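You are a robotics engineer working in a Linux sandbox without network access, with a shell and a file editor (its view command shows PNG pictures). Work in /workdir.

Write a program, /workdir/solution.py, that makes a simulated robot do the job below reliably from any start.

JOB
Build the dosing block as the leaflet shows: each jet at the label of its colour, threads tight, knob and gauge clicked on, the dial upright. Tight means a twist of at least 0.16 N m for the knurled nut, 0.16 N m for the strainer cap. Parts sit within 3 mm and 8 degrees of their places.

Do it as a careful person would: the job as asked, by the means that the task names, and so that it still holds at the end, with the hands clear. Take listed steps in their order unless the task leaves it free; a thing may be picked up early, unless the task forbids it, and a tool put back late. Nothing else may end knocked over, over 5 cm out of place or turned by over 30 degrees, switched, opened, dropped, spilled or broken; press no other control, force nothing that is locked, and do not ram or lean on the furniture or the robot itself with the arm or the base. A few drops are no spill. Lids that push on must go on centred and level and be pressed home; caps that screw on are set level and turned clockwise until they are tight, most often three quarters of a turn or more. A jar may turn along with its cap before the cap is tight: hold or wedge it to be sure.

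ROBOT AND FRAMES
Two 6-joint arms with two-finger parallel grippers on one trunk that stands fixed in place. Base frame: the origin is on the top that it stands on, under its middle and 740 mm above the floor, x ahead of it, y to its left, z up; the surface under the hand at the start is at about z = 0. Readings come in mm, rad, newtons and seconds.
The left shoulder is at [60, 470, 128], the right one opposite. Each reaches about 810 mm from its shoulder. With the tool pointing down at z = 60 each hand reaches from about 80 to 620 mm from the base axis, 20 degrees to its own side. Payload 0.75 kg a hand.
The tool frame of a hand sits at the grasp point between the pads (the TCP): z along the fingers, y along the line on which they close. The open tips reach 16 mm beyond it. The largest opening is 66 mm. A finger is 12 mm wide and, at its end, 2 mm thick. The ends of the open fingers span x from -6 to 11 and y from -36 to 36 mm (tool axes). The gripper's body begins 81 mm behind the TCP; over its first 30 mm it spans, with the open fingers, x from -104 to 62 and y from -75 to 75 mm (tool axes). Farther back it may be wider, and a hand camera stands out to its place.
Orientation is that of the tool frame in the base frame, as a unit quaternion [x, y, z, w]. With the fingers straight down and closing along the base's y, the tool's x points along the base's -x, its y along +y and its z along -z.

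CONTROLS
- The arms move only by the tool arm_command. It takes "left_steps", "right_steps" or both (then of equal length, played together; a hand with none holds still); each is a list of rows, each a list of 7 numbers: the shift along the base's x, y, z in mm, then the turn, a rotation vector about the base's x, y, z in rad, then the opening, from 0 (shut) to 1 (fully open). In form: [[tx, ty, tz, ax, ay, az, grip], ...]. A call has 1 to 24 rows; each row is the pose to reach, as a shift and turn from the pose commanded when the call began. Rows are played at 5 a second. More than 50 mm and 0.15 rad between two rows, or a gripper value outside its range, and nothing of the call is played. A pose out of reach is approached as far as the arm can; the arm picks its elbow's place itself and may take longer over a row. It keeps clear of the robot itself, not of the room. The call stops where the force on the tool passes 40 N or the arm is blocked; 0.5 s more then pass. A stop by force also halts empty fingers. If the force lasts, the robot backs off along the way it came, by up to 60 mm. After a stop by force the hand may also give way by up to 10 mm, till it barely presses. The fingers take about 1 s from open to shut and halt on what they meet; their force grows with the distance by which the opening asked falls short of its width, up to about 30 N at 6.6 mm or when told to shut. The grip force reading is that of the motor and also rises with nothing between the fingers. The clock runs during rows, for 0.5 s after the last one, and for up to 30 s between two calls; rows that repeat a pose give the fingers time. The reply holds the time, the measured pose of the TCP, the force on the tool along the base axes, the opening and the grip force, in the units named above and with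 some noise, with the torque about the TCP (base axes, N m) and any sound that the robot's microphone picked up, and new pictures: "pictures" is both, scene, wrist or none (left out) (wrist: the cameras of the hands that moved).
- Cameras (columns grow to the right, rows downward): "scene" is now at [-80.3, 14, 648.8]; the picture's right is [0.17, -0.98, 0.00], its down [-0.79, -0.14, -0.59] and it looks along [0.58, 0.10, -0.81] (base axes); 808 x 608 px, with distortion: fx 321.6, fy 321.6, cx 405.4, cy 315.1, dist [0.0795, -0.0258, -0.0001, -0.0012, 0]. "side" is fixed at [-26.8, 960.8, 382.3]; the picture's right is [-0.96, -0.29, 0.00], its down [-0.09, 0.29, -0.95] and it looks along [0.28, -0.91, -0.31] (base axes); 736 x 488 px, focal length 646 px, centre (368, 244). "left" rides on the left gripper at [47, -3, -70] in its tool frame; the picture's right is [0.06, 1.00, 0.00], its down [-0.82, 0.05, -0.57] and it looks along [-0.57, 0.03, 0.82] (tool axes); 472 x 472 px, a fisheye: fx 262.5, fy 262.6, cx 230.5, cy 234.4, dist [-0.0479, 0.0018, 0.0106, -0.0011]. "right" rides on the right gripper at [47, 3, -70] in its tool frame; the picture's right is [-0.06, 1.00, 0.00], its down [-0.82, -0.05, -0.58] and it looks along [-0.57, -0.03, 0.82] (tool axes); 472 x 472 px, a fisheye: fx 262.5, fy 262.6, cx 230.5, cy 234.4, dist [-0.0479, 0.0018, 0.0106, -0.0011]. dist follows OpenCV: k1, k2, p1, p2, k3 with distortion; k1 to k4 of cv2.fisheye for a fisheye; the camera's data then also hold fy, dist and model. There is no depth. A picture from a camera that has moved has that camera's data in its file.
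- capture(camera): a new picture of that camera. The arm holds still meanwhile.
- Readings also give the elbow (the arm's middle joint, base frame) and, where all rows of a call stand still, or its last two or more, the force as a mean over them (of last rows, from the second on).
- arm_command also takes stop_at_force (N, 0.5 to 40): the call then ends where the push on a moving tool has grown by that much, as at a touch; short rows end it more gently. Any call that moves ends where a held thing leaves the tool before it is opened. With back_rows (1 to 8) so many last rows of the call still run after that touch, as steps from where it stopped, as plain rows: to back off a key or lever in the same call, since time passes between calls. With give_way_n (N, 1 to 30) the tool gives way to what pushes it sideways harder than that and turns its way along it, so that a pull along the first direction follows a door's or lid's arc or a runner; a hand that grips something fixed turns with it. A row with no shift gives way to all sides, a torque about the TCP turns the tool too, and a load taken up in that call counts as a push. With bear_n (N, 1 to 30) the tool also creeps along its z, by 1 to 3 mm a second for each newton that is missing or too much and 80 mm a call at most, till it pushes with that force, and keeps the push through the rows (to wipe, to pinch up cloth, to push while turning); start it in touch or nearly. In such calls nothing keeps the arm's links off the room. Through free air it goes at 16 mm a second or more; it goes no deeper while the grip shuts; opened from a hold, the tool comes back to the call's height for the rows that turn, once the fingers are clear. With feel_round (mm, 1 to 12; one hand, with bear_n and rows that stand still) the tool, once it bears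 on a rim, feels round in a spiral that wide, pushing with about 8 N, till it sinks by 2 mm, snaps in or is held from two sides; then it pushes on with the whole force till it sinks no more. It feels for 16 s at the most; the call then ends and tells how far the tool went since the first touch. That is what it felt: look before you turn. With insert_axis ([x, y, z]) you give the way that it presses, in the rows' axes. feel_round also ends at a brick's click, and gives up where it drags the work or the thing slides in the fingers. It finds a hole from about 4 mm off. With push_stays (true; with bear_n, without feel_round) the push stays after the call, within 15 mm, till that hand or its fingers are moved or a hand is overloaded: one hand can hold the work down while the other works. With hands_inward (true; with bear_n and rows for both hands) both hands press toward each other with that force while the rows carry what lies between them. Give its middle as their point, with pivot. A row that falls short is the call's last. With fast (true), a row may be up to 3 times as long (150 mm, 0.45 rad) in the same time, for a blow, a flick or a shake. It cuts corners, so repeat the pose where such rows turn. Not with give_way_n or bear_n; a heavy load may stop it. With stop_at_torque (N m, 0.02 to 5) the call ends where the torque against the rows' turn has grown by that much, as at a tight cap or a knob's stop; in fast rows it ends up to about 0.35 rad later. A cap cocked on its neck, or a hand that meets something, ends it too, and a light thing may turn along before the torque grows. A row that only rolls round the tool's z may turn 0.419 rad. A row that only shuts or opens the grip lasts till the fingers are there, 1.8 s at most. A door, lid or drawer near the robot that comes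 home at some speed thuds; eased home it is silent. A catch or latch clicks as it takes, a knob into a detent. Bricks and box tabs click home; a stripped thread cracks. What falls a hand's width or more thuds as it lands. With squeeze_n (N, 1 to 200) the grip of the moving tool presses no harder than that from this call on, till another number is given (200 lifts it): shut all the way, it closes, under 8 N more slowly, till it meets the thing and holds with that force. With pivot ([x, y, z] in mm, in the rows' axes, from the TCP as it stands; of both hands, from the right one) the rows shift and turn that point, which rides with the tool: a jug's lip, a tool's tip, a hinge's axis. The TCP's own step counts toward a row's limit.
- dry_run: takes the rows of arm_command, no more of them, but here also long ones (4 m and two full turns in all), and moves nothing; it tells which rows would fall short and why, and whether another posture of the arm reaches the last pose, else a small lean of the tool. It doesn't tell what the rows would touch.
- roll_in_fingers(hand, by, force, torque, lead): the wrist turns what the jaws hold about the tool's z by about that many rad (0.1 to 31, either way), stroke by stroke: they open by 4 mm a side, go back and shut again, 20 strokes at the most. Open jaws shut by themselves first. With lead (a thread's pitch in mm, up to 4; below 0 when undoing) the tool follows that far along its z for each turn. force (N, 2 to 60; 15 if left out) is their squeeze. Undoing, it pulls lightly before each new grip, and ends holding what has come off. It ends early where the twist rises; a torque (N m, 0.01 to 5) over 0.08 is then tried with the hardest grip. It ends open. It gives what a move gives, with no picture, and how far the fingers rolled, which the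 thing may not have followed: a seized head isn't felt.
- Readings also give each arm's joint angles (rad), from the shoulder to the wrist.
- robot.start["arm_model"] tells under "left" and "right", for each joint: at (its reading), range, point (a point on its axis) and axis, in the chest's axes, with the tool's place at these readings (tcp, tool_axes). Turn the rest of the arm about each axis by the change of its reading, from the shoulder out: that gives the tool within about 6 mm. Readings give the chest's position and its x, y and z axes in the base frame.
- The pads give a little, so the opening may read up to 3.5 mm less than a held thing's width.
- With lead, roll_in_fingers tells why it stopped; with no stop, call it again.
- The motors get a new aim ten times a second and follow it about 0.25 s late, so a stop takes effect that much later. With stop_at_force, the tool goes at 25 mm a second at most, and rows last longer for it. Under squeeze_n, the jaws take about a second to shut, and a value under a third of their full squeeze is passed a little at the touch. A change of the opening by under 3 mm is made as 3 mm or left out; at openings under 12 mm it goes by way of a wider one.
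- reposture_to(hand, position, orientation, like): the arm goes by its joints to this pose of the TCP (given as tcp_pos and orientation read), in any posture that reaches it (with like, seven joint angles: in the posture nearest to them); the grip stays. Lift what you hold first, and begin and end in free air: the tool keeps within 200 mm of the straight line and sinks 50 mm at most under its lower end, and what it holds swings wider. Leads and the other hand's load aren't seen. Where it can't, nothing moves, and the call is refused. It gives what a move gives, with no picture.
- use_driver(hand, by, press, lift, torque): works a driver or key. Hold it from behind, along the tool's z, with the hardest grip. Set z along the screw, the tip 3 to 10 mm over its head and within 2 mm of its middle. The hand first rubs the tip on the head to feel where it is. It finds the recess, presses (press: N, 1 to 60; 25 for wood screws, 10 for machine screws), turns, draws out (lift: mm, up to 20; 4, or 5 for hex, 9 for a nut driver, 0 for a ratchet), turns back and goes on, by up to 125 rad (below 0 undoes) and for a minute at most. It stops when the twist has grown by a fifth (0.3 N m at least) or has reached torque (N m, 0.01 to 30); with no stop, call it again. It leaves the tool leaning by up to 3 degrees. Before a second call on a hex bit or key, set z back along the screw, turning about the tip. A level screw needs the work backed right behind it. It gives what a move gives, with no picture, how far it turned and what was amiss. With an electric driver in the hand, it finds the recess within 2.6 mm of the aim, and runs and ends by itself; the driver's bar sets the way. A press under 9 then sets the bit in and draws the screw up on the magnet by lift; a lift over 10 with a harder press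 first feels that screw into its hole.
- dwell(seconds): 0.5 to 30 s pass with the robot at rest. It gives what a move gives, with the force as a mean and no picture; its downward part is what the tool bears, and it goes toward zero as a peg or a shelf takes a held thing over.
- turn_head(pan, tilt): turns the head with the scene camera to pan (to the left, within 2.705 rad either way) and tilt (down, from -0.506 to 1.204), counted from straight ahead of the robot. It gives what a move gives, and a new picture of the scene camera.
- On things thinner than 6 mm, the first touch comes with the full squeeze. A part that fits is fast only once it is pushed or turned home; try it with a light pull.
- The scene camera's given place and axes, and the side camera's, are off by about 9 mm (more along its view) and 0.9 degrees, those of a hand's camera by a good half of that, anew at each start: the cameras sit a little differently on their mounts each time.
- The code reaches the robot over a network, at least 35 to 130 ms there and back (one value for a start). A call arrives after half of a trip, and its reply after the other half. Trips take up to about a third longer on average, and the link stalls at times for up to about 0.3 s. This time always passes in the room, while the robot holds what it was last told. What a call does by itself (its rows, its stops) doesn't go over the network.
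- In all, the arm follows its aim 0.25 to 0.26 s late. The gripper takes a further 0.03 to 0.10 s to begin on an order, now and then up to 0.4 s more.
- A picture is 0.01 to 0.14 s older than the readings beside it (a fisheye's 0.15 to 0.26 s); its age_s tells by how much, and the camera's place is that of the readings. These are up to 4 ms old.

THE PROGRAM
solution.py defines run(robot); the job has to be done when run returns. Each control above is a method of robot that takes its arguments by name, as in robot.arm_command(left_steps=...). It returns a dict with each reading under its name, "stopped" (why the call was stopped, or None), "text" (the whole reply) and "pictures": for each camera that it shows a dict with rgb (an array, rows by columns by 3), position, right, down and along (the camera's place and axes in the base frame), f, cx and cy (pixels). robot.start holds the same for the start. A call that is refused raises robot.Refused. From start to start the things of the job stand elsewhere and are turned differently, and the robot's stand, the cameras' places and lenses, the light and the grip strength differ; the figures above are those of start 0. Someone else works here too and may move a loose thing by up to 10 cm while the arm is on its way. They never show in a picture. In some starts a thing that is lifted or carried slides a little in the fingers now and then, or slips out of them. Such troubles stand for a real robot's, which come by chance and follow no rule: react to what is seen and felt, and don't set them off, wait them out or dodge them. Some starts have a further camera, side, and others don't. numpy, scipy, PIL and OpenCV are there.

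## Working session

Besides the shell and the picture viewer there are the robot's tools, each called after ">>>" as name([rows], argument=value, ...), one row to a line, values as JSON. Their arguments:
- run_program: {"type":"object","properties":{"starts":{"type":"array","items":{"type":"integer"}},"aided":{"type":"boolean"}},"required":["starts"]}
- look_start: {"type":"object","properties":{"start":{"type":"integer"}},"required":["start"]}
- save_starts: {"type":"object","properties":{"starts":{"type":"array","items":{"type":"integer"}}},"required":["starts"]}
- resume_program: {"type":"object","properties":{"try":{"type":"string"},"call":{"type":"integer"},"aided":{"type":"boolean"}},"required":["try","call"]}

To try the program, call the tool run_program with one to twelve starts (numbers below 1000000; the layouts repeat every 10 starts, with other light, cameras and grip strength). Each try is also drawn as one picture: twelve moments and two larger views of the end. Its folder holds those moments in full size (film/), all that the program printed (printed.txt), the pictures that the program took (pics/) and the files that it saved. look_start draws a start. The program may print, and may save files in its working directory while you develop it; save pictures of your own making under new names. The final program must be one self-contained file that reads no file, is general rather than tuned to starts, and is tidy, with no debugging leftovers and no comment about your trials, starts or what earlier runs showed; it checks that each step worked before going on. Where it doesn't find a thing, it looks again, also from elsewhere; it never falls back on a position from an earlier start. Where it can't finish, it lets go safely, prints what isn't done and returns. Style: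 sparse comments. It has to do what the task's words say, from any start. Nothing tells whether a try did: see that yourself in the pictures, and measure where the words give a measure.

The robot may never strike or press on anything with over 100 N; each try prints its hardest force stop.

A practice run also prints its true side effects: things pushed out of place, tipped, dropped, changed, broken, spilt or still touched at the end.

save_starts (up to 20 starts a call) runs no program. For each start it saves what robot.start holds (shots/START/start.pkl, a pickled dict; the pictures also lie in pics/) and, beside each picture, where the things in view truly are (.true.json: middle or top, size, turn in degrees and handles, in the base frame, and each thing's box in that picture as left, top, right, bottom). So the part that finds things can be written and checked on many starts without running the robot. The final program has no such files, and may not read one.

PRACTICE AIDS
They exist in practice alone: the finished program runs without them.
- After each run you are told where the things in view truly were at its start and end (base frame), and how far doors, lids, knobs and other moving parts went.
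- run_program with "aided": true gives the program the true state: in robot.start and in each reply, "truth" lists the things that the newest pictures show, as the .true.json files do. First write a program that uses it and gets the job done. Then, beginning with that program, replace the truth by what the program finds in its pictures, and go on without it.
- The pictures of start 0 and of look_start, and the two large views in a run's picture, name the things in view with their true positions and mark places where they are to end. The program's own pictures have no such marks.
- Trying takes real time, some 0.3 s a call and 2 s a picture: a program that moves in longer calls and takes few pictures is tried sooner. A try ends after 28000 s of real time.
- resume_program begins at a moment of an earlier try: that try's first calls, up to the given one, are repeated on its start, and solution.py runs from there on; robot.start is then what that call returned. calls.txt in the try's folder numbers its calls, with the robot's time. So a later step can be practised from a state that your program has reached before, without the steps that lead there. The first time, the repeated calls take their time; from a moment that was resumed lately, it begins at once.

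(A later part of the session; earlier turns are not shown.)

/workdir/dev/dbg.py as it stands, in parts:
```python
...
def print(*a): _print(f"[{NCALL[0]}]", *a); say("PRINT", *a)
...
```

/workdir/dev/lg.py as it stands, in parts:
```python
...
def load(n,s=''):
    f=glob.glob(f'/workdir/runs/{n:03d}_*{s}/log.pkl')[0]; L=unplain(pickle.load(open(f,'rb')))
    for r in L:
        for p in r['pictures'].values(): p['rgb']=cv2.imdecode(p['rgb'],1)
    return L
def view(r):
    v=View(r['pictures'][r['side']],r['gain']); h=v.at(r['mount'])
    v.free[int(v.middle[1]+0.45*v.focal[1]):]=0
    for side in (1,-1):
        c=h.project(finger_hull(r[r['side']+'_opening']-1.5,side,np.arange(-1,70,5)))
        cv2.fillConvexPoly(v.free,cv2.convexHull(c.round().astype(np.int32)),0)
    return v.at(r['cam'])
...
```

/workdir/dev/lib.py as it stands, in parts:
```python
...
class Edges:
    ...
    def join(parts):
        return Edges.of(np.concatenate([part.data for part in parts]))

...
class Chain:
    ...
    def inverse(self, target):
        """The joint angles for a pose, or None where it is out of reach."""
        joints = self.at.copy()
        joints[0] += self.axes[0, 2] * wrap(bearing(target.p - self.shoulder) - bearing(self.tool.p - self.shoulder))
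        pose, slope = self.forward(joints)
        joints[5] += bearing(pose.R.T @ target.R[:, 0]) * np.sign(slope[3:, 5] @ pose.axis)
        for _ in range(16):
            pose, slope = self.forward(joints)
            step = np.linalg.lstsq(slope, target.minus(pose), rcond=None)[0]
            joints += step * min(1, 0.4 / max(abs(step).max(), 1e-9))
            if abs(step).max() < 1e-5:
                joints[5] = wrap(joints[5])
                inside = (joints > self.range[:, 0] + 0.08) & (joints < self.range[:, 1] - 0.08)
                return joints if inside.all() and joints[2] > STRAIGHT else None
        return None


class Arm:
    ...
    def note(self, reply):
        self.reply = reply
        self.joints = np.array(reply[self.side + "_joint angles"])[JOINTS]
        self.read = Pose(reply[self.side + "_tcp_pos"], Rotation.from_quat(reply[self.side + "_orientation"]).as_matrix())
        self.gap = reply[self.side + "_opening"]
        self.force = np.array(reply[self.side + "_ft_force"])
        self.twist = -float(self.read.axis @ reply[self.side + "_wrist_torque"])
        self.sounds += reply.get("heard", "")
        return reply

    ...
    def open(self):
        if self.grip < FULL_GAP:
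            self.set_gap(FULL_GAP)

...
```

```bash
cd /workdir/runs; show(){ awk -v a=$2 -v b=$3 '{n=substr($1,2)+0; if ($1 ~ /^\[[0-9]+\]$/ && n>=a && n<=b) print}' 040_start$1/say.txt | cut -c1-230; }; show 187 265 360; echo ------; show 188 415 560 | grep -v "^\[[0-9]*\] block"
```

```text
[269] leaned look 0.69 [ 0.14 -0.81  0.54] 52.89
[275] gripped 16.6 [12.02 -0.62 17.79] short 0.0
[278] spot [167.   112.07   2.25] [ 0.06 -0.22  0.97] -1.03
[282] held [0.64, 0.62, 0.21, 0.47, 0.36, 0.51, 0.51, 0.6, 0.63] 0.5 [12.53 -0.03 16.17] moved [ 0.51 -0.03 -1.62 -0.06  0.1   0.  ] axis [-45.59  -0.04 -34.7 ]
[282]  observed []
[283] SHORT
[284] SHORT
[285] SHORT
[286] SHORT
[287] SHORT
[288] SHORT
[304] SHORT
[305] SHORT
[305] put down [166.04 111.87   1.9 ] [  3.28 -12.37  55.85]
[307] SHORT
[308] SHORT
[309] SHORT
[310] SHORT
[311]  observed [('blue jet', 167, 111, 8, 0.87, 0.0)]
[312] seen blue jet [166.83 111.64  -0.99] 3.32 0.88 0.02
[314] SHORT
[315] SHORT
[316] SHORT
[317] SHORT
[318] SHORT
[319] SHORT
[320] SHORT
[321] SHORT
[322] SHORT
[323] SHORT
[324] SHORT
[325] SHORT
[325] PRINT Traceback (most recent call last):
[325] PRINT attempt 1: row 1 steps farther than a row can; nothing moved
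[326] SHORT
[327] SHORT
[328] SHORT
[330] SHORT
[331] SHORT
[332] SHORT
[334]  observed [('blue jet', 166, 112, 9, 0.91, 0.0), ('hose tail', 179, 206, 23, 0.89, 0.0)]
[335] seen blue jet [166.16 112.22   0.57] 1.63 0.91 -0.0
[342] gripped 16.6 [ 2.37 -0.99 25.46] short 0.45
[346] block 0.89 1.0 [ 0.19 -0.15  0.1   0.2   0.14  0.05] 251.78
[349] held [0.66, 0.46, 0.45, 0.44, 0.63, 0.78, 0.7, 0.65, 0.71] 0.69 [ 1.35  0.22 26.61] moved [-1.02  0.22  1.15  0.18  0.07  0.  ] axis [  1.63   0.18 -57.28]
[349] block 0.86 0.81 [-0.36 -0.05  0.22  0.2   0.33  0.11] 183.12
[357] foot [ 0.4  -0.06 -1.34] True drag 4.2
[357] checkpoint 4
------
[421] PLACED hose tail 0.73 [-0.16 -0.8   0.2   0.01 -0.    0.  ]
[421] checkpoint 8
[425]  observed [('hose tail', 192, 340, 22, 0.75, 0.0)]
[426] seen hose tail [192.26 339.77   0.81] 0.07 0.77 -0.0
[432] gripped 10.5 [ 3.33  0.17 33.56] short 0.55
[434] STOPPED stopped in row 4 (left hand): the held thing left the tool; the commanded pose is now the measured one
[434] PRINT attempt 1: stopped in row 4 (left hand): the held thing left the tool
[439]  observed [('hose tail', 200, 362, 16, 0.9, 1.5)]
[442]  observed [('hose tail', 200, 362, 17, 0.75, 1.4)]
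[443] seen hose tail [180.   354.79  13.76] 80.93 0.78 -40.19
[448] leaned look 0.78 [-0.08  0.09 -0.97] 41.19
[455] gripped 10.8 [22.05  1.16 32.12] short 2.34
[458] spot [203.14 187.19   3.2 ] [ 0.09 -0.15  0.98] -1.42
[461] held [0.62, 0.41, 0.38, 0.35, 0.65, 0.52, 0.61, 0.33, 0.56] 0.39 [19.6   0.03 34.21] moved [-2.45  0.03  2.09 -0.36 -3.32  0.  ] axis [-35.4   -0.28 -45.06]
[461]  observed []
[478] put down [203.51 186.5    2.65] [ 4.75 -8.19 56.51]
[481]  observed [('hose tail', 201, 189, 23, 0.75, 0.0)]
[482] seen hose tail [201.41 189.03   1.68] 0.29 0.73 -0.0
[489] gripped 10.5 [ 3.46 -0.16 32.74] short -0.27
[491] STOPPED stopped in row 1 (left hand): the held thing left the tool; the commanded pose is now the measured one
[491] PRINT attempt 2: stopped in row 1 (left hand): the held thing left the tool
[499]  observed [('hose tail', 190, 133, 11, 0.81, 1.9)]
[503]  observed [('hose tail', 190, 132, 10, 0.83, 1.8)]
[504] seen hose tail [192.79 153.13  15.05] 101.29 0.83 -8.19
[509] leaned look 0.61 [-0.23 -0.19  0.55] 57.85
[514] gripped 10.5 [-20.16  -0.84  25.13] short -0.07
[518] spot [181.16  95.84   3.71] [-0.05  0.21  0.98] -1.17
[522] held [0.55, 0.4, 0.23, 0.33, 0.61, 0.49, 0.46, 0.3, 0.34] 0.47 [-23.09   0.17  27.58] moved [-2.93  0.17  2.45  0.08 -2.44  0.  ] axis [ 49.56   0.04 -28.76]
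[522]  observed []
[541] put down [181.23  95.85   0.63] [-3.04 11.75 56.  ]
[544]  observed [('hose tail', 184, 92, 22, 0.86, 0.0)]
[545] seen hose tail [184.01  91.92   0.85] 0.21 0.86 0.0
[547]  observed [('hose tail', 184, 92, 23, 0.77, 0.0)]
[548] seen hose tail [184.13  92.06   2.07] 0.35 0.77 -0.0
[555] gripped 10.5 [ 2.52 -0.36 33.22] short 0.23
```

```bash
cd /workdir/runs; show(){ awk -v a=$2 -v b=$3 '{n=substr($1,2)+0; if ($1 ~ /^\[[0-9]+\]$/ && n>=a && n<=b) print}' 040_start$1/say.txt | cut -c1-230; }; show 181 1215 1283; echo ------; show 185 175 215; cat > /workdir/dev/cs.py <<'E'
import sys
from lg import *
L=load(int(sys.argv[1]),sys.argv[2])
for r in L:
    if not int(sys.argv[3])<=r['n']<=int(sys.argv[4]): continue
    a=r['args']; s=[k for k in a if k.endswith('_steps')]
    side=s[0][:-6] if s else 'right'
    if side+'_tcp_pos' not in r: print(r['n'],r['call'],r['text'][:120].replace('\n',' ')); continue
    R=Rotation.from_quat(r[side+'_orientation']).as_matrix()
    print(r['n'],side[0],np.array(r[side+'_tcp_pos']),'ax',(R[:2,2]*57.3).round(1),'F',np.array(r[side+'_ft_force']),r[side+'_opening'],'cmd',(np.array(a[s[0]][-1][:6])*[1,1,1,57.3,57.3,57.3]).round(1) if s else '','el',r[side+'_joint angles'][3],r.get('stopped') or '',r.get('heard',''),'PIC' if r['pictures'] else '', 'OOR' if 'out of reach' in r['text'] else '')
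E
```

```text
[1222] put down [145.42  81.18   4.41] [-0.04 -0.25 57.3 ]
[1228]  observed [('flow knob', 144, 86, 12, 0.82, 0.0)]
[1229] seen flow knob [144.25  86.37   1.67] 0.57 0.84 -0.0
[1236] gripped 32.5 [ 2.66  0.15 22.4 ] short -0.6
[1240] block 0.75 0.98 [-0.3  -0.78  0.06 -0.48 -0.02 -0.03] 267.44
[1240] block 0.75 0.98 [-0.31 -0.77 -0.03 -0.47 -0.07 -0.04] 267.44
[1243] held [0.8, 0.79, 0.29, 0.81, 0.81, 0.56, 0.6, 0.53, 0.48] 0.49 [ 2.74  0.09 21.46] moved [ 0.08  0.09 -0.94  0.05  0.46 -0.  ] axis [  0.12   0.05 -57.3 ]
[1243] block 0.82 0.89 [-0.63 -0.42  0.42 -0.2   0.15  0.  ] 184.41
[1248] foot [-1.36  2.03 17.11] True drag 9.0
[1248] PRINT attempt 1: the flow knob did not go into its place
[1253] block 0.83 0.99 [ 0.07  0.08 -0.88 -0.29 -0.03  0.02] 264.78
[1256] held [0.79, 0.8, 0.25, 0.8, 0.48, 0.61, 0.59, 0.48, 0.56] 0.51 [ 2.96  0.05 20.98] moved [ 0.22 -0.05 -0.48  0.    0.26  0.  ] axis [ -0.14   0.05 -57.3 ]
[1256] block 0.95 0.9 [0.02 0.18 0.12 0.06 0.58 0.05] 190.89
[1263] foot [ 0.19  3.74 11.23] True drag 3.5
[1264] felt 0.58 time_s: 1765.3
[1264] checkpoint 15
[1265]  press [ 3.4 -4.4 14. ] -0.33 
[1266]  press [ 3.2 -1.8 16.5] -0.53 
[1267]  press [ 5.1 -3.5 16.5] -0.64 
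[1268]  press [ 2.  -0.8 17.1] -0.65 
[1269]  press [-0.8  0.4 18.1] -1.63 snap
[1279] block 0.95 0.94 [ 0.3  -0.36 -0.27 -0.03 -0.43 -0.01] 192.27
[1279] PLACED flow knob 0.72 [-0.12  0.49  2.15  0.42 -0.27 -0.  ]
[1283] PRINT calls 1283 real 1441 cpu 93 sim 1789.4
------
[180] block 0.81 0.51 [-0.24 -0.26 -0.1  -0.09 -0.19  0.08] 197.04
[180] PLACED check valve 0.92 [-0.46 -0.37  1.52 -0.51 -0.02 -0.  ]
[180] checkpoint 3
[184]  observed [('green jet', 331, 341, 13, 0.93, 0.0), ('red jet', 294, 397, 13, 0.81, 0.0)]
[185] seen green jet [330.76 340.96   4.94] 2.47 0.98 0.01
[191] gripped 0.0 [ 3.12 -0.17 24.84] short -0.15
[191] PRINT attempt 1: the fingers missed the green jet
[196]  observed [('red jet', 293, 398, 11, 0.83, 0.0), ('hose tail', 249, 398, 28, 0.83, 0.0), ('green jet', 328, 442, 10, 0.57, 0.0)]
[197] seen green jet [327.49 441.86   1.53] 0.17 0.61 -0.0
[201]  observed [('red jet', 294, 396, 14, 0.86, 0.0), ('green jet', 329, 445, 10, 0.84, 1.2), ('hose tail', 249, 398, 27, 0.76, 0.0)]
[202] seen green jet [333.05 451.26   6.92] 68.26 0.81 -23.17
[204]  observed [('red jet', 294, 397, 15, 1.0, 0.0), ('hose tail', 257, 480, 28, 0.83, 0.0), ('hose tail', 249, 398, 25, 0.67, 0.0), ('green jet', 329, 444, 11, 0.55, 1.4)]
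[205] seen green jet [334.21 451.02   7.38] 68.3 0.86 -23.59
[210] leaned look 0.88 [0.29 0.76 1.37] 48.19
```

```bash
cd /workdir/dev; export OMP_NUM_THREADS=1 OPENBLAS_NUM_THREADS=1; python cs.py 40 187 278 336; python - <<'E'
from lg import *
L=load(40,'187')
for r in L:
    if r['n'] in (283,307,314,320): print(r['n'],r['text'][-420:], r['left_joint angles'])
E
```

```text
278 dry_run every row is in reach
279 l [271.  207.4 151.1] ax [ 10.5 -21.1] F [ 3.8 -5.6  0.9] 16.6 cmd [ -17.2 -283.3  -23.7   18.1  -72.3 -107.2] el 2.189    
280 l [174.1 116.9 177. ] ax [  9.3 -33.8] F [ 2.9 -7.2  1.6] 16.6 cmd [-97.1 -90.8  25.9  -6.7 -19.7 -36.5] el 2.21    
281 l [174.2 117.8  61.7] ax [ 10.4 -34.8] F [0.6 0.  4.1] 16.6 cmd [  -1.8    2.1 -122.1   -0.8   -0.6    1.3] el 2.456    
282 l [174.1 118.   61.2] ax [ 10.5 -34.8] F [ 1.4 -0.7  3.9] 16.6 cmd [0. 0. 0. 0. 0. 0.] el 2.457   PIC 
283 l [167.9 116.1  46.7] ax [ 10.3 -34.6] F [1.6 0.8 3.6] 16.6 cmd [ -7.1  -3.2 -21.3   0.3   0.7  -0.7] el 2.468    OOR
284 l [167.4 116.   45. ] ax [ 10.2 -34.5] F [ 1.  -0.4  4.2] 16.6 cmd [ -1.9  -1.8 -11.8  -0.1   0.6  -0.6] el 2.47    OOR
285 l [166.8 115.4  43.9] ax [ 10.3 -34.6] F [ 2.5 -0.3  3.4] 16.6 cmd [ -1.6  -1.7 -10.7  -0.2   0.7  -0.5] el 2.47    OOR
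286 l [167.  115.5  42.5] ax [ 10.3 -34.5] F [1.3 1.2 3.9] 16.6 cmd [ -1.1  -1.2 -10.   -0.1   0.7  -0.6] el 2.47    OOR
287 l [166.2 115.4  42.6] ax [ 10.2 -34.6] F [1.7 0.2 4. ] 16.6 cmd [-1.3 -1.3 -9.  -0.2  0.6 -0.6] el 2.47    OOR
288 l [166.  115.   41.7] ax [ 10.2 -34.5] F [1.6 0.4 4.5] 16.6 cmd [-0.6 -1.3 -9.1 -0.2  0.6 -0.5] el 2.47    OOR
289 l [164.5 112.9  33.4] ax [ 10.2 -34.4] F [ 1.6 -1.3  4.3] 16.6 cmd [-0.4 -0.9 -8.5 -0.2  0.7 -0.6] el 2.471    
290 l [164.4 113.4  30.5] ax [  9.2 -34.9] F [-1.5 -1.9  2.6] 16.6 cmd [ 0.6  0.6 -2.6 -0.1  0.2 -0.6] el 2.478    
291 l [165.9 114.1  28.8] ax [  9.  -34.9] F [-2.6 -1.1  2.5] 16.6 cmd [ 1.1  0.5 -1.1  0.1 -0.1 -0.2] el 2.478    
292 l [165.6 113.9  27.6] ax [  8.9 -34.9] F [-2.2 -1.2  2.1] 16.6 cmd [ 0.   0.  -1.5  0.   0.1  0.1] el 2.478    
293 l [166.  114.   25.9] ax [  8.8 -34.8] F [-1.8 -0.1  2.3] 16.6 cmd [ 0.3  0.2 -1.5  0.   0.   0.2] el 2.48    
294 l [166.9 113.9  24.5] ax [  9.1 -34.8] F [-0.8 -0.5  3.2] 16.6 cmd [-0.1  0.1 -1.5 -0.   0.   0.2] el 2.48    
295 l [167.2 114.6  23.4] ax [  9.3 -34.7] F [-1.  -1.6  2.7] 16.6 cmd [-0.9  0.2 -1.5 -0.   0.1  0.2] el 2.484    
296 l [165.3 113.4  21.4] ax [  9.1 -35. ] F [ 0.  -2.6  3. ] 16.6 cmd [-1.2 -0.4 -1.5 -0.   0.1 -0. ] el 2.484    
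297 l [164.2 113.8  19.6] ax [  8.8 -34.9] F [-1.8 -2.1  4.6] 16.6 cmd [ 0.   0.5 -1.5  0.1 -0.  -0.1] el 2.487    
298 l [164.1 114.   19.2] ax [  8.8 -34.9] F [-1.3  0.4  3.6] 16.6 cmd [ 0.8  0.2 -1.5  0.  -0.   0. ] el 2.489    
299 l [164.2 114.   19.1] ax [  8.8 -34.9] F [-3.2  0.6  7.6] 16.6 cmd [ 0.8  0.1 -1.5  0.  -0.   0. ] el 2.489    
300 l [164.2 113.9  19.1] ax [  8.8 -35.1] F [-3.6  1.5  6.8] 16.6 cmd [0.  0.  0.8 0.  0.  0. ] el 2.489    
301 l [164.3 114.   19.1] ax [  8.8 -35.1] F [-1.4 -2.3  5.3] 16.6 cmd [0.  0.  0.8 0.  0.  0. ] el 2.489    
302 l [164.3 113.9  19.1] ax [  8.7 -35. ] F [ 1.4 -2.8  1. ] 42.6 cmd [0. 0. 0. 0. 0. 0.] el 2.489    
303 l [164.  118.2  17.9] ax [  8.7 -34. ] F [ 3.2 -3.8 -4.3] 42.6 cmd [ 0.   0.   8.  -0.1 -0.1  0. ] el 2.489    
304 l [163.6 118.6  31.5] ax [  8.9 -34.6] F [ 2.4 -0.3 -3.3] 42.6 cmd [ 0.7 -4.4 23.2 -1.3 -0.6 -0.5] el 2.489    OOR
305 l [163.7 117.9  34.3] ax [  8.9 -34.7] F [ 2.2 -0.3 -2.3] 42.6 cmd [ 1.7 -5.1 37.8 -0.6 -0.4 -0.2] el 2.485    OOR
306 l [164.8 117.2  36.1] ax [  9.2 -34.7] F [ 0.8  0.3 -1.1] 65.5 cmd [0. 0. 0. 0. 0. 0.] el 2.482    
307 l [164.8 117.   36.3] ax [  9.2 -34.8] F [ 0.8 -0.9 -1.5] 65.5 cmd [-0.2 -0.4 37.1  0.   0.  -0. ] el 2.482    OOR
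308 l [165.1 116.7  37.3] ax [  9.4 -34.9] F [ 3.  -0.5 -1.6] 65.5 cmd [-0.2 -0.4 36.9 -0.   0.  -0. ] el 2.482    OOR
309 l [165.5 116.2  40.9] ax [  9.5 -35.1] F [ 3.3 -2.1 -2.8] 65.5 cmd [-0.2 -0.4 35.9  0.  -0.   0. ] el 2.48    OOR
310 l [167.2 116.1  41.2] ax [  9.9 -35. ] F [ 1.2  1.6 -1.4] 65.5 cmd [ 8.2 -2.2 33.1 39.1  8.8  2.8] el 2.478    OOR
311 l [167.3 115.8  41.5] ax [  9.9 -35. ] F [ 0.9  1.4 -1.9] 65.5 cmd [0. 0. 0. 0. 0. 0.] el 2.478   PIC 
312 dry_run every row is in reach
313 l [168.1 115.6  42.1] ax [ 10.1 -35.1] F [ 1.9 -0.1 -1.6] 31.6 cmd [0. 0. 0. 0. 0. 0.] el 2.477    
314 l [168.1 115.4  42.3] ax [ 10.1 -35.1] F [-0.3  0.   0.1] 31.6 cmd [ -0.3  -5.6 -13.6  27.    7.6   0.5] el 2.477    OOR
315 l [168.3 115.3  42.5] ax [ 10.1 -35.1] F [-1.8  1.6  0.7] 31.6 cmd [ -0.3  -5.4 -13.7  27.    7.6   0.5] el 2.475    OOR
316 l [168.3 115.1  42.6] ax [ 10.1 -35.1] F [-1.8  3.6  1. ] 31.6 cmd [ -0.5  -5.3 -13.9  27.    7.6   0.5] el 2.475    OOR
317 l [168.3 114.9  42.6] ax [ 10.1 -35.1] F [-1.   4.5  0.8] 31.6 cmd [ -0.5  -5.1 -13.9  27.    7.6   0.5] el 2.475    OOR
318 l [168.4 114.7  42.7] ax [ 10.1 -35.1] F [-2.1  3.5  1.1] 31.6 cmd [ -0.5  -5.  -13.9  27.    7.6   0.5] el 2.475    OOR
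319 l [168.4 114.6  42.8] ax [ 10.1 -35.1] F [-0.8  2.9  0.8] 31.6 cmd [ -0.6  -4.8 -14.   27.    7.6   0.5] el 2.473    OOR
320 l [168.5 114.4  42.9] ax [ 10.1 -35.2] F [-0.7  3.4  0.5] 31.6 cmd [ -0.6  -4.7 -14.1  27.    7.6   0.5] el 2.473    OOR
321 l [168.3 114.3  43.1] ax [ 10.1 -35.2] F [-0.3  3.1  1.4] 31.6 cmd [ -0.6  -4.5 -14.1  27.1   7.6   0.5] el 2.473    OOR
322 l [168.4 114.2  43.1] ax [ 10.1 -35.2] F [-1.   2.7  0.8] 31.6 cmd [ -0.5  -4.4 -14.3  27.1   7.6   0.5] el 2.473    OOR
323 l [168.4 114.   43.2] ax [ 10.1 -35.2] F [-1.5  2.2  1.3] 31.6 cmd [ -0.6  -4.3 -14.3  27.1   7.6   0.5] el 2.471    OOR
324 l [168.5 114.   43.3] ax [ 10.1 -35.2] F [-1.1  1.5 -0.1] 31.6 cmd [ -0.6  -4.1 -14.3  27.1   7.6   0.5] el 2.471    OOR
325 l [169.2 114.   43.6] ax [ 10.1 -35.2] F [-2.4  3.5  1.3] 31.6 cmd [ -0.6  -4.1 -14.4  27.1   7.6   0.5] el 2.471    OOR
326 l [169.2 114.   43.4] ax [ 10.2 -35.2] F [-0.9  2.1 -0.1] 31.6 cmd [ -0.8  -1.4 133.6   0.    0.    0. ] el 2.471    OOR
327 l [169.2 114.   43.5] ax [ 10.2 -35.2] F [0.2 2.8 0.5] 31.6 cmd [ -0.8  -1.4 133.8   0.    0.   -0. ] el 2.471    OOR
328 l [169.2 113.9  43.5] ax [ 10.1 -35.2] F [0.4 0.3 0.5] 31.6 cmd [ -0.8  -1.4 133.7   0.    0.   -0. ] el 2.471    OOR
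329 l [169.3 114.1  43.4] ax [ 10.3 -35.1] F [ 0.3 -1.1 -0.7] 65.5 cmd [0. 0. 0. 0. 0. 0.] el 2.471    
330 l [169.3 114.   43.4] ax [ 10.3 -35.1] F [ 0.8 -1.3 -0.5] 65.5 cmd [-0.2 -0.3 29.9  0.  -0.   0. ] el 2.471    OOR
331 l [169.3 114.   43.5] ax [ 10.4 -35. ] F [ 2.7 -1.6 -1.1] 65.5 cmd [-0.2 -0.3 29.9  0.  -0.   0. ] el 2.471    OOR
332 l [169.3 114.   43.6] ax [ 10.4 -35. ] F [ 2.  -2.1 -0.9] 65.5 cmd [-0.2 -0.3 29.8  0.  -0.   0. ] el 2.471    OOR
333 l [173.6 115.2  78. ] ax [3.5 2.2] F [-2.7  8.7 -0.9] 65.5 cmd [ 4.7  1.1 30.4 24.3 32.1 74. ] el 1.874    
334 l [173.2 114.8  77.4] ax [3.3 2.3] F [-1.5  8.3 -1.2] 65.5 cmd [0. 0. 0. 0. 0. 0.] el 1.871   PIC 
335 dry_run every row is in reach
336 l [173.2 114.5  77.6] ax [3.3 2.3] F [-1.   4.2 -1.3] 31.6 cmd [0. 0. 0. 0. 0. 0.] el 1.869    
283  0.022]
right_ft_force: [0.3, 0.4, 0.6]
right_wrist_torque: [0.03, 0.02, 0.01]
right_opening: 66.0
right_grip_force: 0.2
right_joint angles: [0.044, -0.312, 0.0, 1.866, -0.047, 1.546, -0.021]
right_elbow: [24.0, -471.9, 432.0]
left joints allow a turn about the tool's z of: [3.491, -5.411]
chest position: [-0.2, -0.2, 127.9]
chest axes: [[1.0, 0.0, 0.0], [0.0, 1.0, 0.0], [0.0, 0.0, 1.0]]
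head pan, tilt: [0.166, 1.08] [1.271, -0.035, 0.0, 2.468, 0.25, 0.028, -0.29]
307  0.022]
right_ft_force: [0.0, 0.5, 0.8]
right_wrist_torque: [-0.02, 0.01, 0.0]
right_opening: 66.0
right_grip_force: 0.1
right_joint angles: [0.044, -0.312, 0.0, 1.866, -0.047, 1.546, -0.021]
right_elbow: [24.0, -471.9, 432.0]
left joints allow a turn about the tool's z of: [4.887, -2.443]
chest position: [-0.2, -0.2, 127.9]
chest axes: [[1.0, 0.0, 0.0], [0.0, 1.0, 0.0], [0.0, 0.0, 1.0]]
head pan, tilt: [0.166, 1.08] [1.267, -0.003, 0.0, 2.482, -1.183, -0.031, 1.131]
314 22]
right_ft_force: [-0.9, 0.0, 0.0]
right_wrist_torque: [-0.01, -0.01, -0.01]
right_opening: 66.0
right_grip_force: 0.0
right_joint angles: [0.044, -0.312, 0.0, 1.866, -0.047, 1.546, -0.021]
right_elbow: [24.0, -471.9, 432.0]
left joints allow a turn about the tool's z of: [5.934, -3.142]
chest position: [-0.2, -0.2, 127.9]
chest axes: [[1.0, 0.0, 0.0], [0.0, 1.0, 0.0], [0.0, 0.0, 1.0]]
head pan, tilt: [0.166, 1.08] [1.267, -0.017, 0.0, 2.477, -1.203, -0.016, 1.15]
320  0.022]
right_ft_force: [1.1, -0.8, -0.5]
right_wrist_torque: [0.01, 0.0, 0.0]
right_opening: 66.0
right_grip_force: 0.1
right_joint angles: [0.044, -0.312, 0.0, 1.866, -0.047, 1.546, -0.021]
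right_elbow: [24.0, -471.9, 432.0]
left joints allow a turn about the tool's z of: [5.236, -2.967]
chest position: [-0.2, -0.2, 127.9]
chest axes: [[1.0, 0.0, 0.0], [0.0, 1.0, 0.0], [0.0, 0.0, 1.0]]
head pan, tilt: [0.166, 1.08] [1.267, -0.017, 0.0, 2.473, -1.204, -0.017, 1.152]
```

```bash
cd /workdir/dev; export OMP_NUM_THREADS=1 OPENBLAS_NUM_THREADS=1; grep -n "STOPPED" /workdir/runs/040_start188/say.txt | cut -c1-250; python cs.py 40 181 1243 1265;  python cs.py 40 185 183 197
```

```text
77:[168] STOPPED stopped in row 1 (left hand): the force on the tool passed its limit at 40 N (the readings are from after the stop); the commanded pose is now the measured one
147:[434] STOPPED stopped in row 4 (left hand): the held thing left the tool; the commanded pose is now the measured one
161:[491] STOPPED stopped in row 1 (left hand): the held thing left the tool; the commanded pose is now the measured one
266:[871] STOPPED stopped in row 10 (left hand): the torque grew by the amount asked; the commanded pose is now the measured one
317:[1030] STOPPED stopped in row 16 (left hand): the torque grew by the amount asked; the commanded pose is now the measured one
388:[1262] STOPPED stopped in row 5 (left hand): the torque grew by the amount asked; the commanded pose is now the measured one
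437:[1427] STOPPED stopped in row 4 (left hand): it sank and bears again, or is held from two sides; the commanded pose is now the measured one
1243 l [338.7 104.8 102.3] ax [3.2 0.5] F [ 3.7 -5.2  2.3] 32.5 cmd [0. 0. 0. 0. 0. 0.] el 1.475   PIC 
1244 l [341.  102.3  92.4] ax [ 3.4 -0.3] F [ 1.1 -0.2  7.3] 32.5 cmd [ -0.6  -3.6 -18.5   0.2   0.9  -0.4] el 1.491    
1245 l [339.3 101.7  81. ] ax [2.5 0.3] F [-3.3  6.2  3.1] 32.5 cmd [ -3.   -1.5 -12.1   0.8   1.1  -0.3] el 1.494    
1246 l [339.3 102.3  78.5] ax [2.1 0.5] F [-2.   5.7 12.1] 32.5 cmd [-1.7 -1.  -4.7  0.3  0.5 -0.3] el 1.492    
1247 l [339.3 102.1  78.1] ax [2.  0.5] F [-5.4 10.1 13.6] 32.5 cmd [-1.5 -1.2 -2.6  0.1  0.1 -0.1] el 1.492    
1248 l [339.3 101.8  77.8] ax [2.  0.5] F [-0.7  5.5 17.6] 32.5 cmd [-1.5 -1.1 -2.4  0.1  0.1 -0. ] el 1.492    
1249 l [339.1 101.6  77.7] ax [2.  0.4] F [-1.2  5.9 16.7] 32.5 cmd [0. 0. 0. 0. 0. 0.] el 1.492    
1250 l [329.8  96.7 147.7] ax [0.3 3.1] F [ 0.3 -0.5 -5.5] 32.5 cmd [ -3.1  -1.6 100.8  -0.   -0.    0. ] el 1.29    
1251 l [329.2  94.3 178.6] ax [0.3 3.1] F [ 0.4 -1.  -5.4] 32.5 cmd [-1.  -0.5 30.8  0.  -0.  -0. ] el 1.189    
1252 l [335.6  97.4 183.8] ax [1.9 0.6] F [  8.4 -12.    2.7] 32.5 cmd [ 8.4  6.5  0.1 -2.3 -1.6  0.7] el 1.225    
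1253 l [335.7  97.7 183.7] ax [1.9 0.5] F [  8.  -12.    2.3] 32.5 cmd [0. 0. 0. 0. 0. 0.] el 1.227   PIC 
1254 l [338.1 100.9 178.5] ax [1.9 0.6] F [  9.6 -12.2   2.5] 32.5 cmd [ 1.9  3.1 -5.   0.2  0.   0.3] el 1.251    
1255 l [339.1 102.1 109.6] ax [ 2.7 -0.4] F [ 0.3 -0.9  3.7] 32.5 cmd [  2.3   1.3 -85.5   0.3   0.    0.3] el 1.454    
1256 l [339.5 101.9 109.2] ax [ 2.7 -0.4] F [ 0.6 -0.6  3.3] 32.5 cmd [0. 0. 0. 0. 0. 0.] el 1.456   PIC 
1257 l [338.6 103.5  87. ] ax [1.9 0.4] F [ 1.4 -1.8  3.5] 32.5 cmd [ -0.6  -0.8 -22.9   0.8   1.2  -0.2] el 1.485    
1258 l [338.1 103.2  75.8] ax [1.  1.2] F [-0.7  1.9  2.8] 32.5 cmd [-0.3 -2.5 -8.6  0.3  0.7 -0.2] el 1.485    
1259 l [337.4 102.8  74. ] ax [0.7 1.1] F [-2.6  4.8  1.8] 32.5 cmd [-0.2 -1.9 -1.1 -0.2  0.  -0.1] el 1.485    
1260 l [337.7 103.   73. ] ax [0.6 1.2] F [-5.8  8.8  4.4] 32.5 cmd [ 0.3 -1.6 -0.7 -0.1 -0.1 -0.1] el 1.485    
1261 l [338.9 102.5  72.1] ax [0.6 1.1] F [-8.4 13.2  5.4] 32.5 cmd [ 0.1 -1.7 -1.5 -0.1 -0.2 -0.1] el 1.48    
1262 l [341.4 100.2  71.8] ax [1.2 0.7] F [-1.6  5.5  6.9] 32.5 cmd [-0.7 -1.3 -1.5 -0.1 -0.1 -0. ] el 1.477    
1263 l [341.4 100.1  71.8] ax [1.3 0.7] F [ 4.  -3.1 10.7] 32.5 cmd [-2.6  0.3 -1.5  0.1  0.1 -0.2] el 1.478    
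1264 l [338.2 101.   61.1] ax [ 1.3 -1. ] F [ 2.5 -1.6 12.5] 32.5 cmd [0. 0. 0. 0. 0. 0.] el 1.536    
1265 l [338.2 100.9  60.8] ax [ 1.4 -1.3] F [ 3.4 -4.4 14. ] 32.5 cmd [ 0.   0.  -1.5  0.   0.   0. ] el 1.539    
183 l [325.6 346.5  79.5] ax [0.9 0.6] F [ 0.7 -1.   2.6] 65.8 cmd [   1.     3.3 -117.4   -2.7    0.1    0.6] el 2.192    
184 l [325.5 346.4  79. ] ax [0.9 0.6] F [ 0.7 -0.7  3.5] 65.8 cmd [0. 0. 0. 0. 0. 0.] el 2.194   PIC 
185 dry_run every row is in reach
186 l [326.3 347.   77.8] ax [0.9 0.6] F [0.7 0.9 2.1] 31.6 cmd [0. 0. 0. 0. 0. 0.] el 2.196    
187 l [331.7 343.6  46.8] ax [0.2 0.8] F [ 1.2 -1.3  3. ] 31.6 cmd [  4.4  -3.6 -32.6   0.2   0.8  -0.7] el 2.215    
188 l [331.7 343.4  35.2] ax [-0.3  0.8] F [0.8 0.8 3.8] 31.6 cmd [ -0.4  -0.8 -12.3   0.    0.3   0.1] el 2.225    
189 l [332.6 343.   29.9] ax [-0.3  0.8] F [ 0.5 -1.2  3.4] 31.6 cmd [-0.4 -0.7 -4.7 -0.   0.  -0.2] el 2.229    
190 l [331.7 342.6  27.9] ax [-0.3  0.7] F [0.3 0.4 3.1] 31.6 cmd [-1.  -0.4 -1.  -0.   0.  -0.2] el 2.232    
191 l [330.8 342.4  27.5] ax [-0.2  0.9] F [ 2.  -0.1  2.3] 0.0 cmd [0. 0. 0. 0. 0. 0.] el 2.234    
192 l [331.  342.3  27.4] ax [-0.2  0.9] F [ 1.9 -0.6  2.2] 12.0 cmd [0. 0. 0. 0. 0. 0.] el 2.236    
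193 l [330.9 341.2 169. ] ax [-1.2  1.5] F [ 0.6 -0.5 -4.3] 12.0 cmd [  0.7  -2.  150.7   0.   -0.   -0. ] el 1.941    
194 l [331.1 341.2 169.9] ax [-1.2  1.5] F [ 0.7  0.2 -0.6] 66.1 cmd [0. 0. 0. 0. 0. 0.] el 1.937    
195 l [329.4 343.2  82.9] ax [0.5 1.9] F [ 0.8 -1.4  3.4] 66.1 cmd [ -2.4   3.  -96.    0.4  -2.4  75.2] el 2.159    
196 l [329.3 343.2  82.5] ax [0.5 1.9] F [ 0.1 -0.4  3.4] 66.1 cmd [0. 0. 0. 0. 0. 0.] el 2.161   PIC 
197 dry_run every row is in reach
```

```bash
cd /workdir/dev; export OMP_NUM_THREADS=1 OPENBLAS_NUM_THREADS=1; awk '{n=substr($1,2)+0; if (n>=135 && n<=200) print}' /workdir/runs/040_start188/say.txt | cut -c1-200; python cs.py 40 188 158 176; python - <<'E'
from lg import *
L=load(40,'181'); D={r['n']:r for r in L}
ims=[cv2.resize(D[n]['pictures']['left']['rgb'],None,fx=1.3,fy=1.3) for n in (1240,1243,1253,1256)]
cv2.imwrite('/tmp/a.png',np.vstack([np.hstack(ims[:2]),np.hstack(ims[2:])])[:,:,::-1])
for n in list(range(1243,1250))+list(range(1256,1265)): print(n,D[n]['left_joint angles'],D[n]['left_wrist_torque'],D[n]['right_tcp_pos'])
E
```

```text
[138]  observed [('green jet', 331, 289, 15, 0.93, 0.0), ('check valve', 405, 288, 18, 0.9, 0.0)]
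[139] seen check valve [405.03 287.46   5.37] 0.54 0.91 0.0
[145] gripped 23.6 [ 2.05 -1.33 33.03] short 0.54
[149] block 0.95 0.55 [ 0.08 -0.06 -0.36  0.16 -0.08 -0.  ] 253.1
[152] held [0.63, 0.36, 0.39, 0.58, 0.58, 0.6, 0.61, 0.44, 0.4] 0.5 [ 1.99  0.22 33.22] moved [-0.06  0.22  0.19  0.12  0.19  0.  ] axis [  0.17   0.12 -57.3 ]
[152] block 0.92 0.56 [-0.06 -0.19 -0.18  0.06 -0.16 -0.02] 189.68
[166] foot [0.09 0.32 0.79] True drag 9.0
[166] checkpoint 2
[168] STOPPED stopped in row 1 (left hand): the force on the tool passed its limit at 40 N (the readings are from after the stop); the commanded pose is now the measured one
[173] block 0.94 0.55 [ 0.06  0.32  0.26  0.14 -0.11  0.01] 204.12
[173] PLACED check valve 0.93 [ 0.42  0.25  1.18  0.48 -1.2   0.01]
[173] checkpoint 3
[177]  observed [('green jet', 330, 288, 12, 0.96, 0.0)]
[178] seen green jet [330.4  287.87   4.08] 0.66 0.91 0.0
[185] gripped 16.7 [ 3.65  1.12 24.45] short -0.57
[189] block 0.86 0.72 [-0.46 -0.52 -0.24 -0.35  0.06 -0.06] 255.92
[192] held [0.62, 0.38, 0.4, 0.41, 0.62, 0.89, 0.6, 0.65, 0.56] 0.72 [ 3.28  0.12 26.07] moved [-0.37  0.12  1.63 -0.01  6.2  -0.  ] axis [ -5.35  -0.01 -57.05]
[192] block 0.9 0.58 [-0.02 -0.14 -0.32 -0.3   0.17  0.01] 197.72
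158 l [378.4  14.9  89.8] ax [1.6 2.1] F [ 2.9 -4.4  2.5] 23.6 cmd [ 1.1  0.6 -1.5 -0.  -0.  -0.1] el 0.771    
159 l [378.4  14.9  89.4] ax [1.6 2.1] F [ 1.9 -1.6  2.9] 23.6 cmd [ 0.2  0.  -1.2 -0.  -0.  -0.1] el 0.773    
160 l [378.6  14.8  88.7] ax [1.7 2. ] F [ 2.  -1.7  3.6] 23.6 cmd [ 0.2  0.  -1.2 -0.  -0.  -0.1] el 0.775    
161 l [378.4  15.5  80.9] ax [1.5 2.2] F [ 6.3 -7.8  3.5] 23.6 cmd [ 0.   0.1 -3.5 -0.   0.  -0.1] el 0.801    
162 l [378.6  15.1  78.5] ax [1.7 1.9] F [ 5.2 -7.1  6.7] 23.6 cmd [ 0.2 -0.4 -3.5 -0.1 -0.  -0.1] el 0.81    
163 l [378.6  15.1  78.4] ax [1.8 1.9] F [ 4.4 -6.2 10.6] 23.6 cmd [ 0.  -0.  -3.5  0.   0.   0.1] el 0.812    
164 l [378.6  15.1  78.4] ax [1.8 1.7] F [ 4.7 -5.4 12.7] 23.6 cmd [-0.  -0.  -3.5  0.1  0.1  0.1] el 0.82    
165 l [378.6  15.2  78.3] ax [1.9 1.6] F [ 0.7  1.  13.3] 23.6 cmd [-0.   0.  -3.5  0.1  0.1  0.1] el 0.826    
166 l [378.7  15.2  78.2] ax [2.  1.5] F [ 1.2 -1.2 18.3] 23.6 cmd [-0.  -0.  -3.5  0.2  0.1  0.1] el 0.829    
167 l [378.7  15.2  78.2] ax [2.  1.5] F [-9.8 17.  10.1] 23.6 cmd [0.  0.  1.9 0.  0.  0. ] el 0.829    
168 l [378.5  15.   70.8] ax [1.5 2. ] F [ 2.  -1.2 -1.5] 42.8 cmd [0. 0. 0. 0. 0. 0.] el 0.822 stopped in row 1 (left hand): the force on the tool passed its limit at 40 N (the readings are from after the stop); the commanded pose is now the measured one   
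169 l [378.5  15.9  78.9] ax [1.5 2.1] F [ 11.  -17.1  -0.7] 49.9 cmd [-0.2 -0.2 15.4 -0.5 -0.5 -0. ] el 0.805    
170 l [377.8  14.3  97.6] ax [1.7 2. ] F [ 1.3 -2.  -4.9] 49.9 cmd [-0.3 -1.4 21.3 -0.6 -0.5 -0.1] el 0.75    
171 l [378.3  13.2 130.1] ax [ 3.4 -0.4] F [  7.  -11.2  -0.1] 49.9 cmd [ 0.1 -0.  30.6 -1.9 -1.3  0.1] el 0.719    
172 l [378.3  13.2 131. ] ax [ 3.3 -0.3] F [ 4.8 -7.  -1.9] 65.7 cmd [0. 0. 0. 0. 0. 0.] el 0.719    
173 l [378.3  13.3 131.4] ax [ 3.3 -0.5] F [ 4.3 -7.7 -1.4] 65.7 cmd [0. 0. 0. 0. 0. 0.] el 0.719   PIC 
174 l [380.4  10.4 176.3] ax [ 6.3 -4.2] F [ 0.6 -0.9 -3.5] 65.7 cmd [-1.2 -1.3 46.9 -4.1 -3.1 -0.2] el 0.66    
175 l [331.  294.5 196.8] ax [1.8 1.5] F [ 5.6 -4.3  2.4] 65.7 cmd [-47.  286.1   2.6   5.1   5.8  19.2] el 1.815    
176 l [334.7 303.3  81.1] ax [1.9 1.2] F [ 0.1 -0.2  3.7] 65.7 cmd [   4.     5.6 -122.1    0.6    1.     0.6] el 2.096    
1243 [0.941, 0.377, 0.0, 1.475, -0.052, 1.264, -2.002] [0.17, 0.21, 0.04] [323.7, -472.4, 250.3]
1244 [0.937, 0.389, 0.0, 1.491, -0.049, 1.222, -2.007] [0.16, 0.12, 0.02] [323.7, -472.4, 250.3]
1245 [0.939, 0.412, 0.0, 1.494, -0.042, 1.216, -2.011] [-0.3, -0.07, -0.07] [323.7, -472.4, 250.3]
1246 [0.937, 0.417, 0.0, 1.492, -0.038, 1.216, -2.018] [-0.12, 0.2, -0.02] [323.6, -472.4, 250.3]
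1247 [0.937, 0.419, 0.0, 1.492, -0.038, 1.216, -2.019] [-0.61, 0.01, -0.05] [323.6, -472.4, 250.3]
1248 [0.937, 0.419, 0.0, 1.492, -0.038, 1.216, -2.019] [-0.31, 0.27, -0.07] [323.6, -472.4, 250.4]
1249 [0.937, 0.419, 0.0, 1.492, -0.038, 1.215, -2.019] [-0.31, 0.22, -0.09] [323.5, -472.4, 250.4]
1256 [0.937, 0.375, 0.0, 1.456, -0.037, 1.276, -2.014] [0.17, 0.23, 0.02] [323.4, -472.5, 250.5]
1257 [0.934, 0.405, 0.0, 1.485, -0.035, 1.239, -2.019] [0.2, 0.17, 0.0] [323.3, -472.5, 250.5]
1258 [0.934, 0.428, 0.0, 1.485, -0.03, 1.232, -2.023] [0.32, 0.13, -0.03] [323.3, -472.6, 250.6]
1259 [0.934, 0.433, 0.0, 1.485, -0.024, 1.232, -2.025] [0.25, 0.11, 0.02] [323.3, -472.6, 250.6]
1260 [0.932, 0.435, 0.0, 1.485, -0.023, 1.232, -2.025] [-0.02, 0.08, -0.03] [323.3, -472.6, 250.6]
1261 [0.93, 0.44, 0.0, 1.48, -0.023, 1.232, -2.032] [-0.3, 0.03, -0.08] [323.3, -472.6, 250.6]
1262 [0.93, 0.442, 0.0, 1.477, -0.026, 1.22, -2.023] [0.03, 0.21, -0.06] [323.3, -472.6, 250.6]
1263 [0.93, 0.44, 0.0, 1.478, -0.026, 1.216, -2.021] [0.18, 0.26, -0.05] [323.2, -472.6, 250.6]
1264 [0.927, 0.429, 0.0, 1.536, -0.007, 1.147, -2.049] [0.08, 0.19, -0.02] [323.0, -472.4, 251.1]
```

View /tmp/a.png

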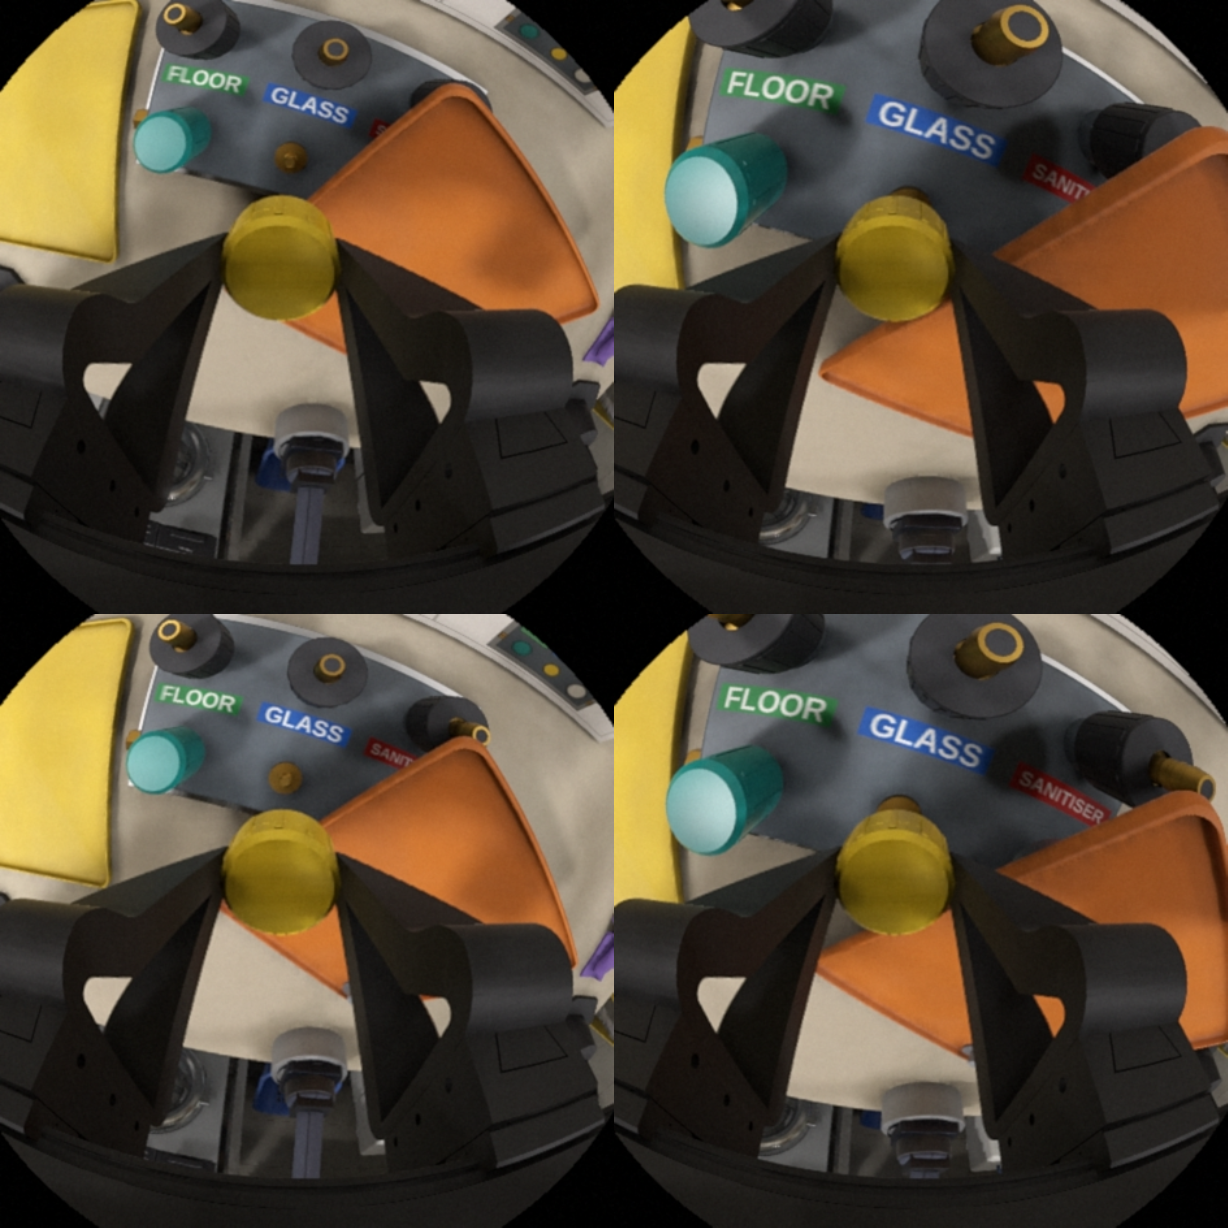

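```bash
cd /workdir/dev; export OMP_NUM_THREADS=1 OPENBLAS_NUM_THREADS=1; cat > pit.py <<'E'
import pickle,glob,sys,numpy as np
for d in sorted(sum([glob.glob(f'/workdir/runs/{int(a):03d}_*') for a in sys.argv[1:]],[])):
    try: L=pickle.load(open(d+'/log.pkl','rb'))
    except Exception: continue
    ep=[];cur=None
    for r in L:
        a=r['args']; s=[k for k in a if k.endswith('_steps')]
        if r['call']!='arm_command': continue
        side=s[0][:-6]; p=r[side+'_joint angles'][5]; oor='out of reach' in r['text']
        if p<0.4 or oor:
            if cur is None or r['n']>cur[1]+6: cur=[r['n'],r['n'],9,0,9]; ep.append(cur)
            cur[1]=r['n']; cur[2]=min(cur[2],p); cur[3]+=oor; cur[4]=min(cur[4],r[side+'_joint angles'][3])
    if ep: print(d.split('/')[-1],' '.join(f'[{e[0]} p{e[2]:.2f} e{e[4]:.1f} oor{e[3]}]' for e in ep))
E
timeout 500 python pit.py 33 34 35 38 39 40 | cut -c1-330
```

```text
033_start67 [264 p-0.13 e2.9 oor0]
034_start60 [285 p0.37 e2.5 oor0]
034_start61 [191 p0.34 e2.0 oor0] [290 p0.04 e2.3 oor3] [415 p0.20 e2.5 oor0]
034_start62 [245 p0.02 e2.2 oor0] [383 p0.14 e2.5 oor0] [422 p0.36 e2.4 oor0]
034_start63 [883 p1.48 e1.6 oor1] [937 p1.37 e0.3 oor1] [1016 p1.48 e1.6 oor1]
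034_start64 [159 p0.34 e2.2 oor0] [176 p0.29 e2.4 oor0] [199 p0.12 e2.1 oor0]
034_start65 [478 p0.12 e2.6 oor0] [839 p0.21 e2.7 oor0]
034_start68 [101 p0.27 e2.0 oor0] [204 p0.29 e2.0 oor0]
034_start69 [100 p0.13 e1.4 oor0] [126 p0.21 e2.6 oor0] [140 p0.39 e2.4 oor0] [735 p0.33 e2.8 oor0]
035_start61 [98 p0.12 e2.5 oor0] [332 p0.16 e2.6 oor0]
035_start62 [622 p0.33 e1.8 oor0] [661 p0.15 e2.8 oor0] [1063 p-0.35 e2.2 oor0]
035_start64 [102 p1.16 e1.6 oor30] [286 p0.08 e2.0 oor0] [1169 p-0.64 e1.8 oor2]
035_start65 [405 p-0.51 e2.7 oor9] [450 p0.06 e2.6 oor0] [587 p0.25 e2.8 oor0] [693 p0.18 e2.2 oor0]
035_start66 [110 p-0.11 e0.9 oor7] [160 p-0.00 e2.3 oor1]
035_start67 [622 p0.10 e2.6 oor0]
035_start68 [234 p0.04 e2.2 oor0] [670 p0.27 e2.3 oor0] [691 p0.33 e2.1 oor0] [735 p0.35 e1.8 oor0] [818 p0.15 e2.2 oor0] [1070 p0.20 e2.8 oor0]
038_start170 [159 p0.08 e1.4 oor0] [359 p0.27 e2.3 oor0]
038_start171 [143 p-0.42 e2.2 oor1] [186 p0.02 e2.3 oor5]
038_start173 [143 p0.33 e2.4 oor0] [159 p0.33 e2.4 oor0] [181 p0.05 e2.4 oor4] [304 p-0.58 e2.3 oor0] [355 p0.09 e2.3 oor0]
038_start175 [261 p0.05 e2.5 oor5]
038_start176 [154 p0.33 e2.9 oor0] [168 p0.21 e2.9 oor0]
038_start178 [145 p0.30 e2.4 oor0] [157 p0.24 e2.6 oor3] [186 p0.07 e2.2 oor0]
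039_start170 [355 p0.39 e2.4 oor0] [369 p0.39 e2.4 oor0]
039_start171 [162 p0.38 e2.3 oor0] [183 p0.07 e2.2 oor0] [334 p0.10 e2.3 oor0]
039_start172 [166 p0.02 e1.3 oor0] [270 p0.18 e2.3 oor0] [300 p0.29 e1.6 oor0]
039_start174 [160 p0.33 e2.5 oor0] [177 p0.30 e2.5 oor0] [190 p0.25 e1.7 oor0]
039_start176 [157 p0.39 e1.8 oor0] [226 p0.37 e2.9 oor0] [237 p0.55 e2.9 oor1] [245 p0.22 e2.9 oor0]
039_start177 [144 p0.12 e2.1 oor0] [177 p0.06 e2.1 oor1] [301 p-0.67 e2.2 oor0] [335 p0.03 e2.1 oor3]
040_start185 [310 p0.11 e2.7 oor0]
040_start187 [281 p-0.10 e2.5 oor30]
040_start188 [460 p0.27 e2.5 oor0]
```

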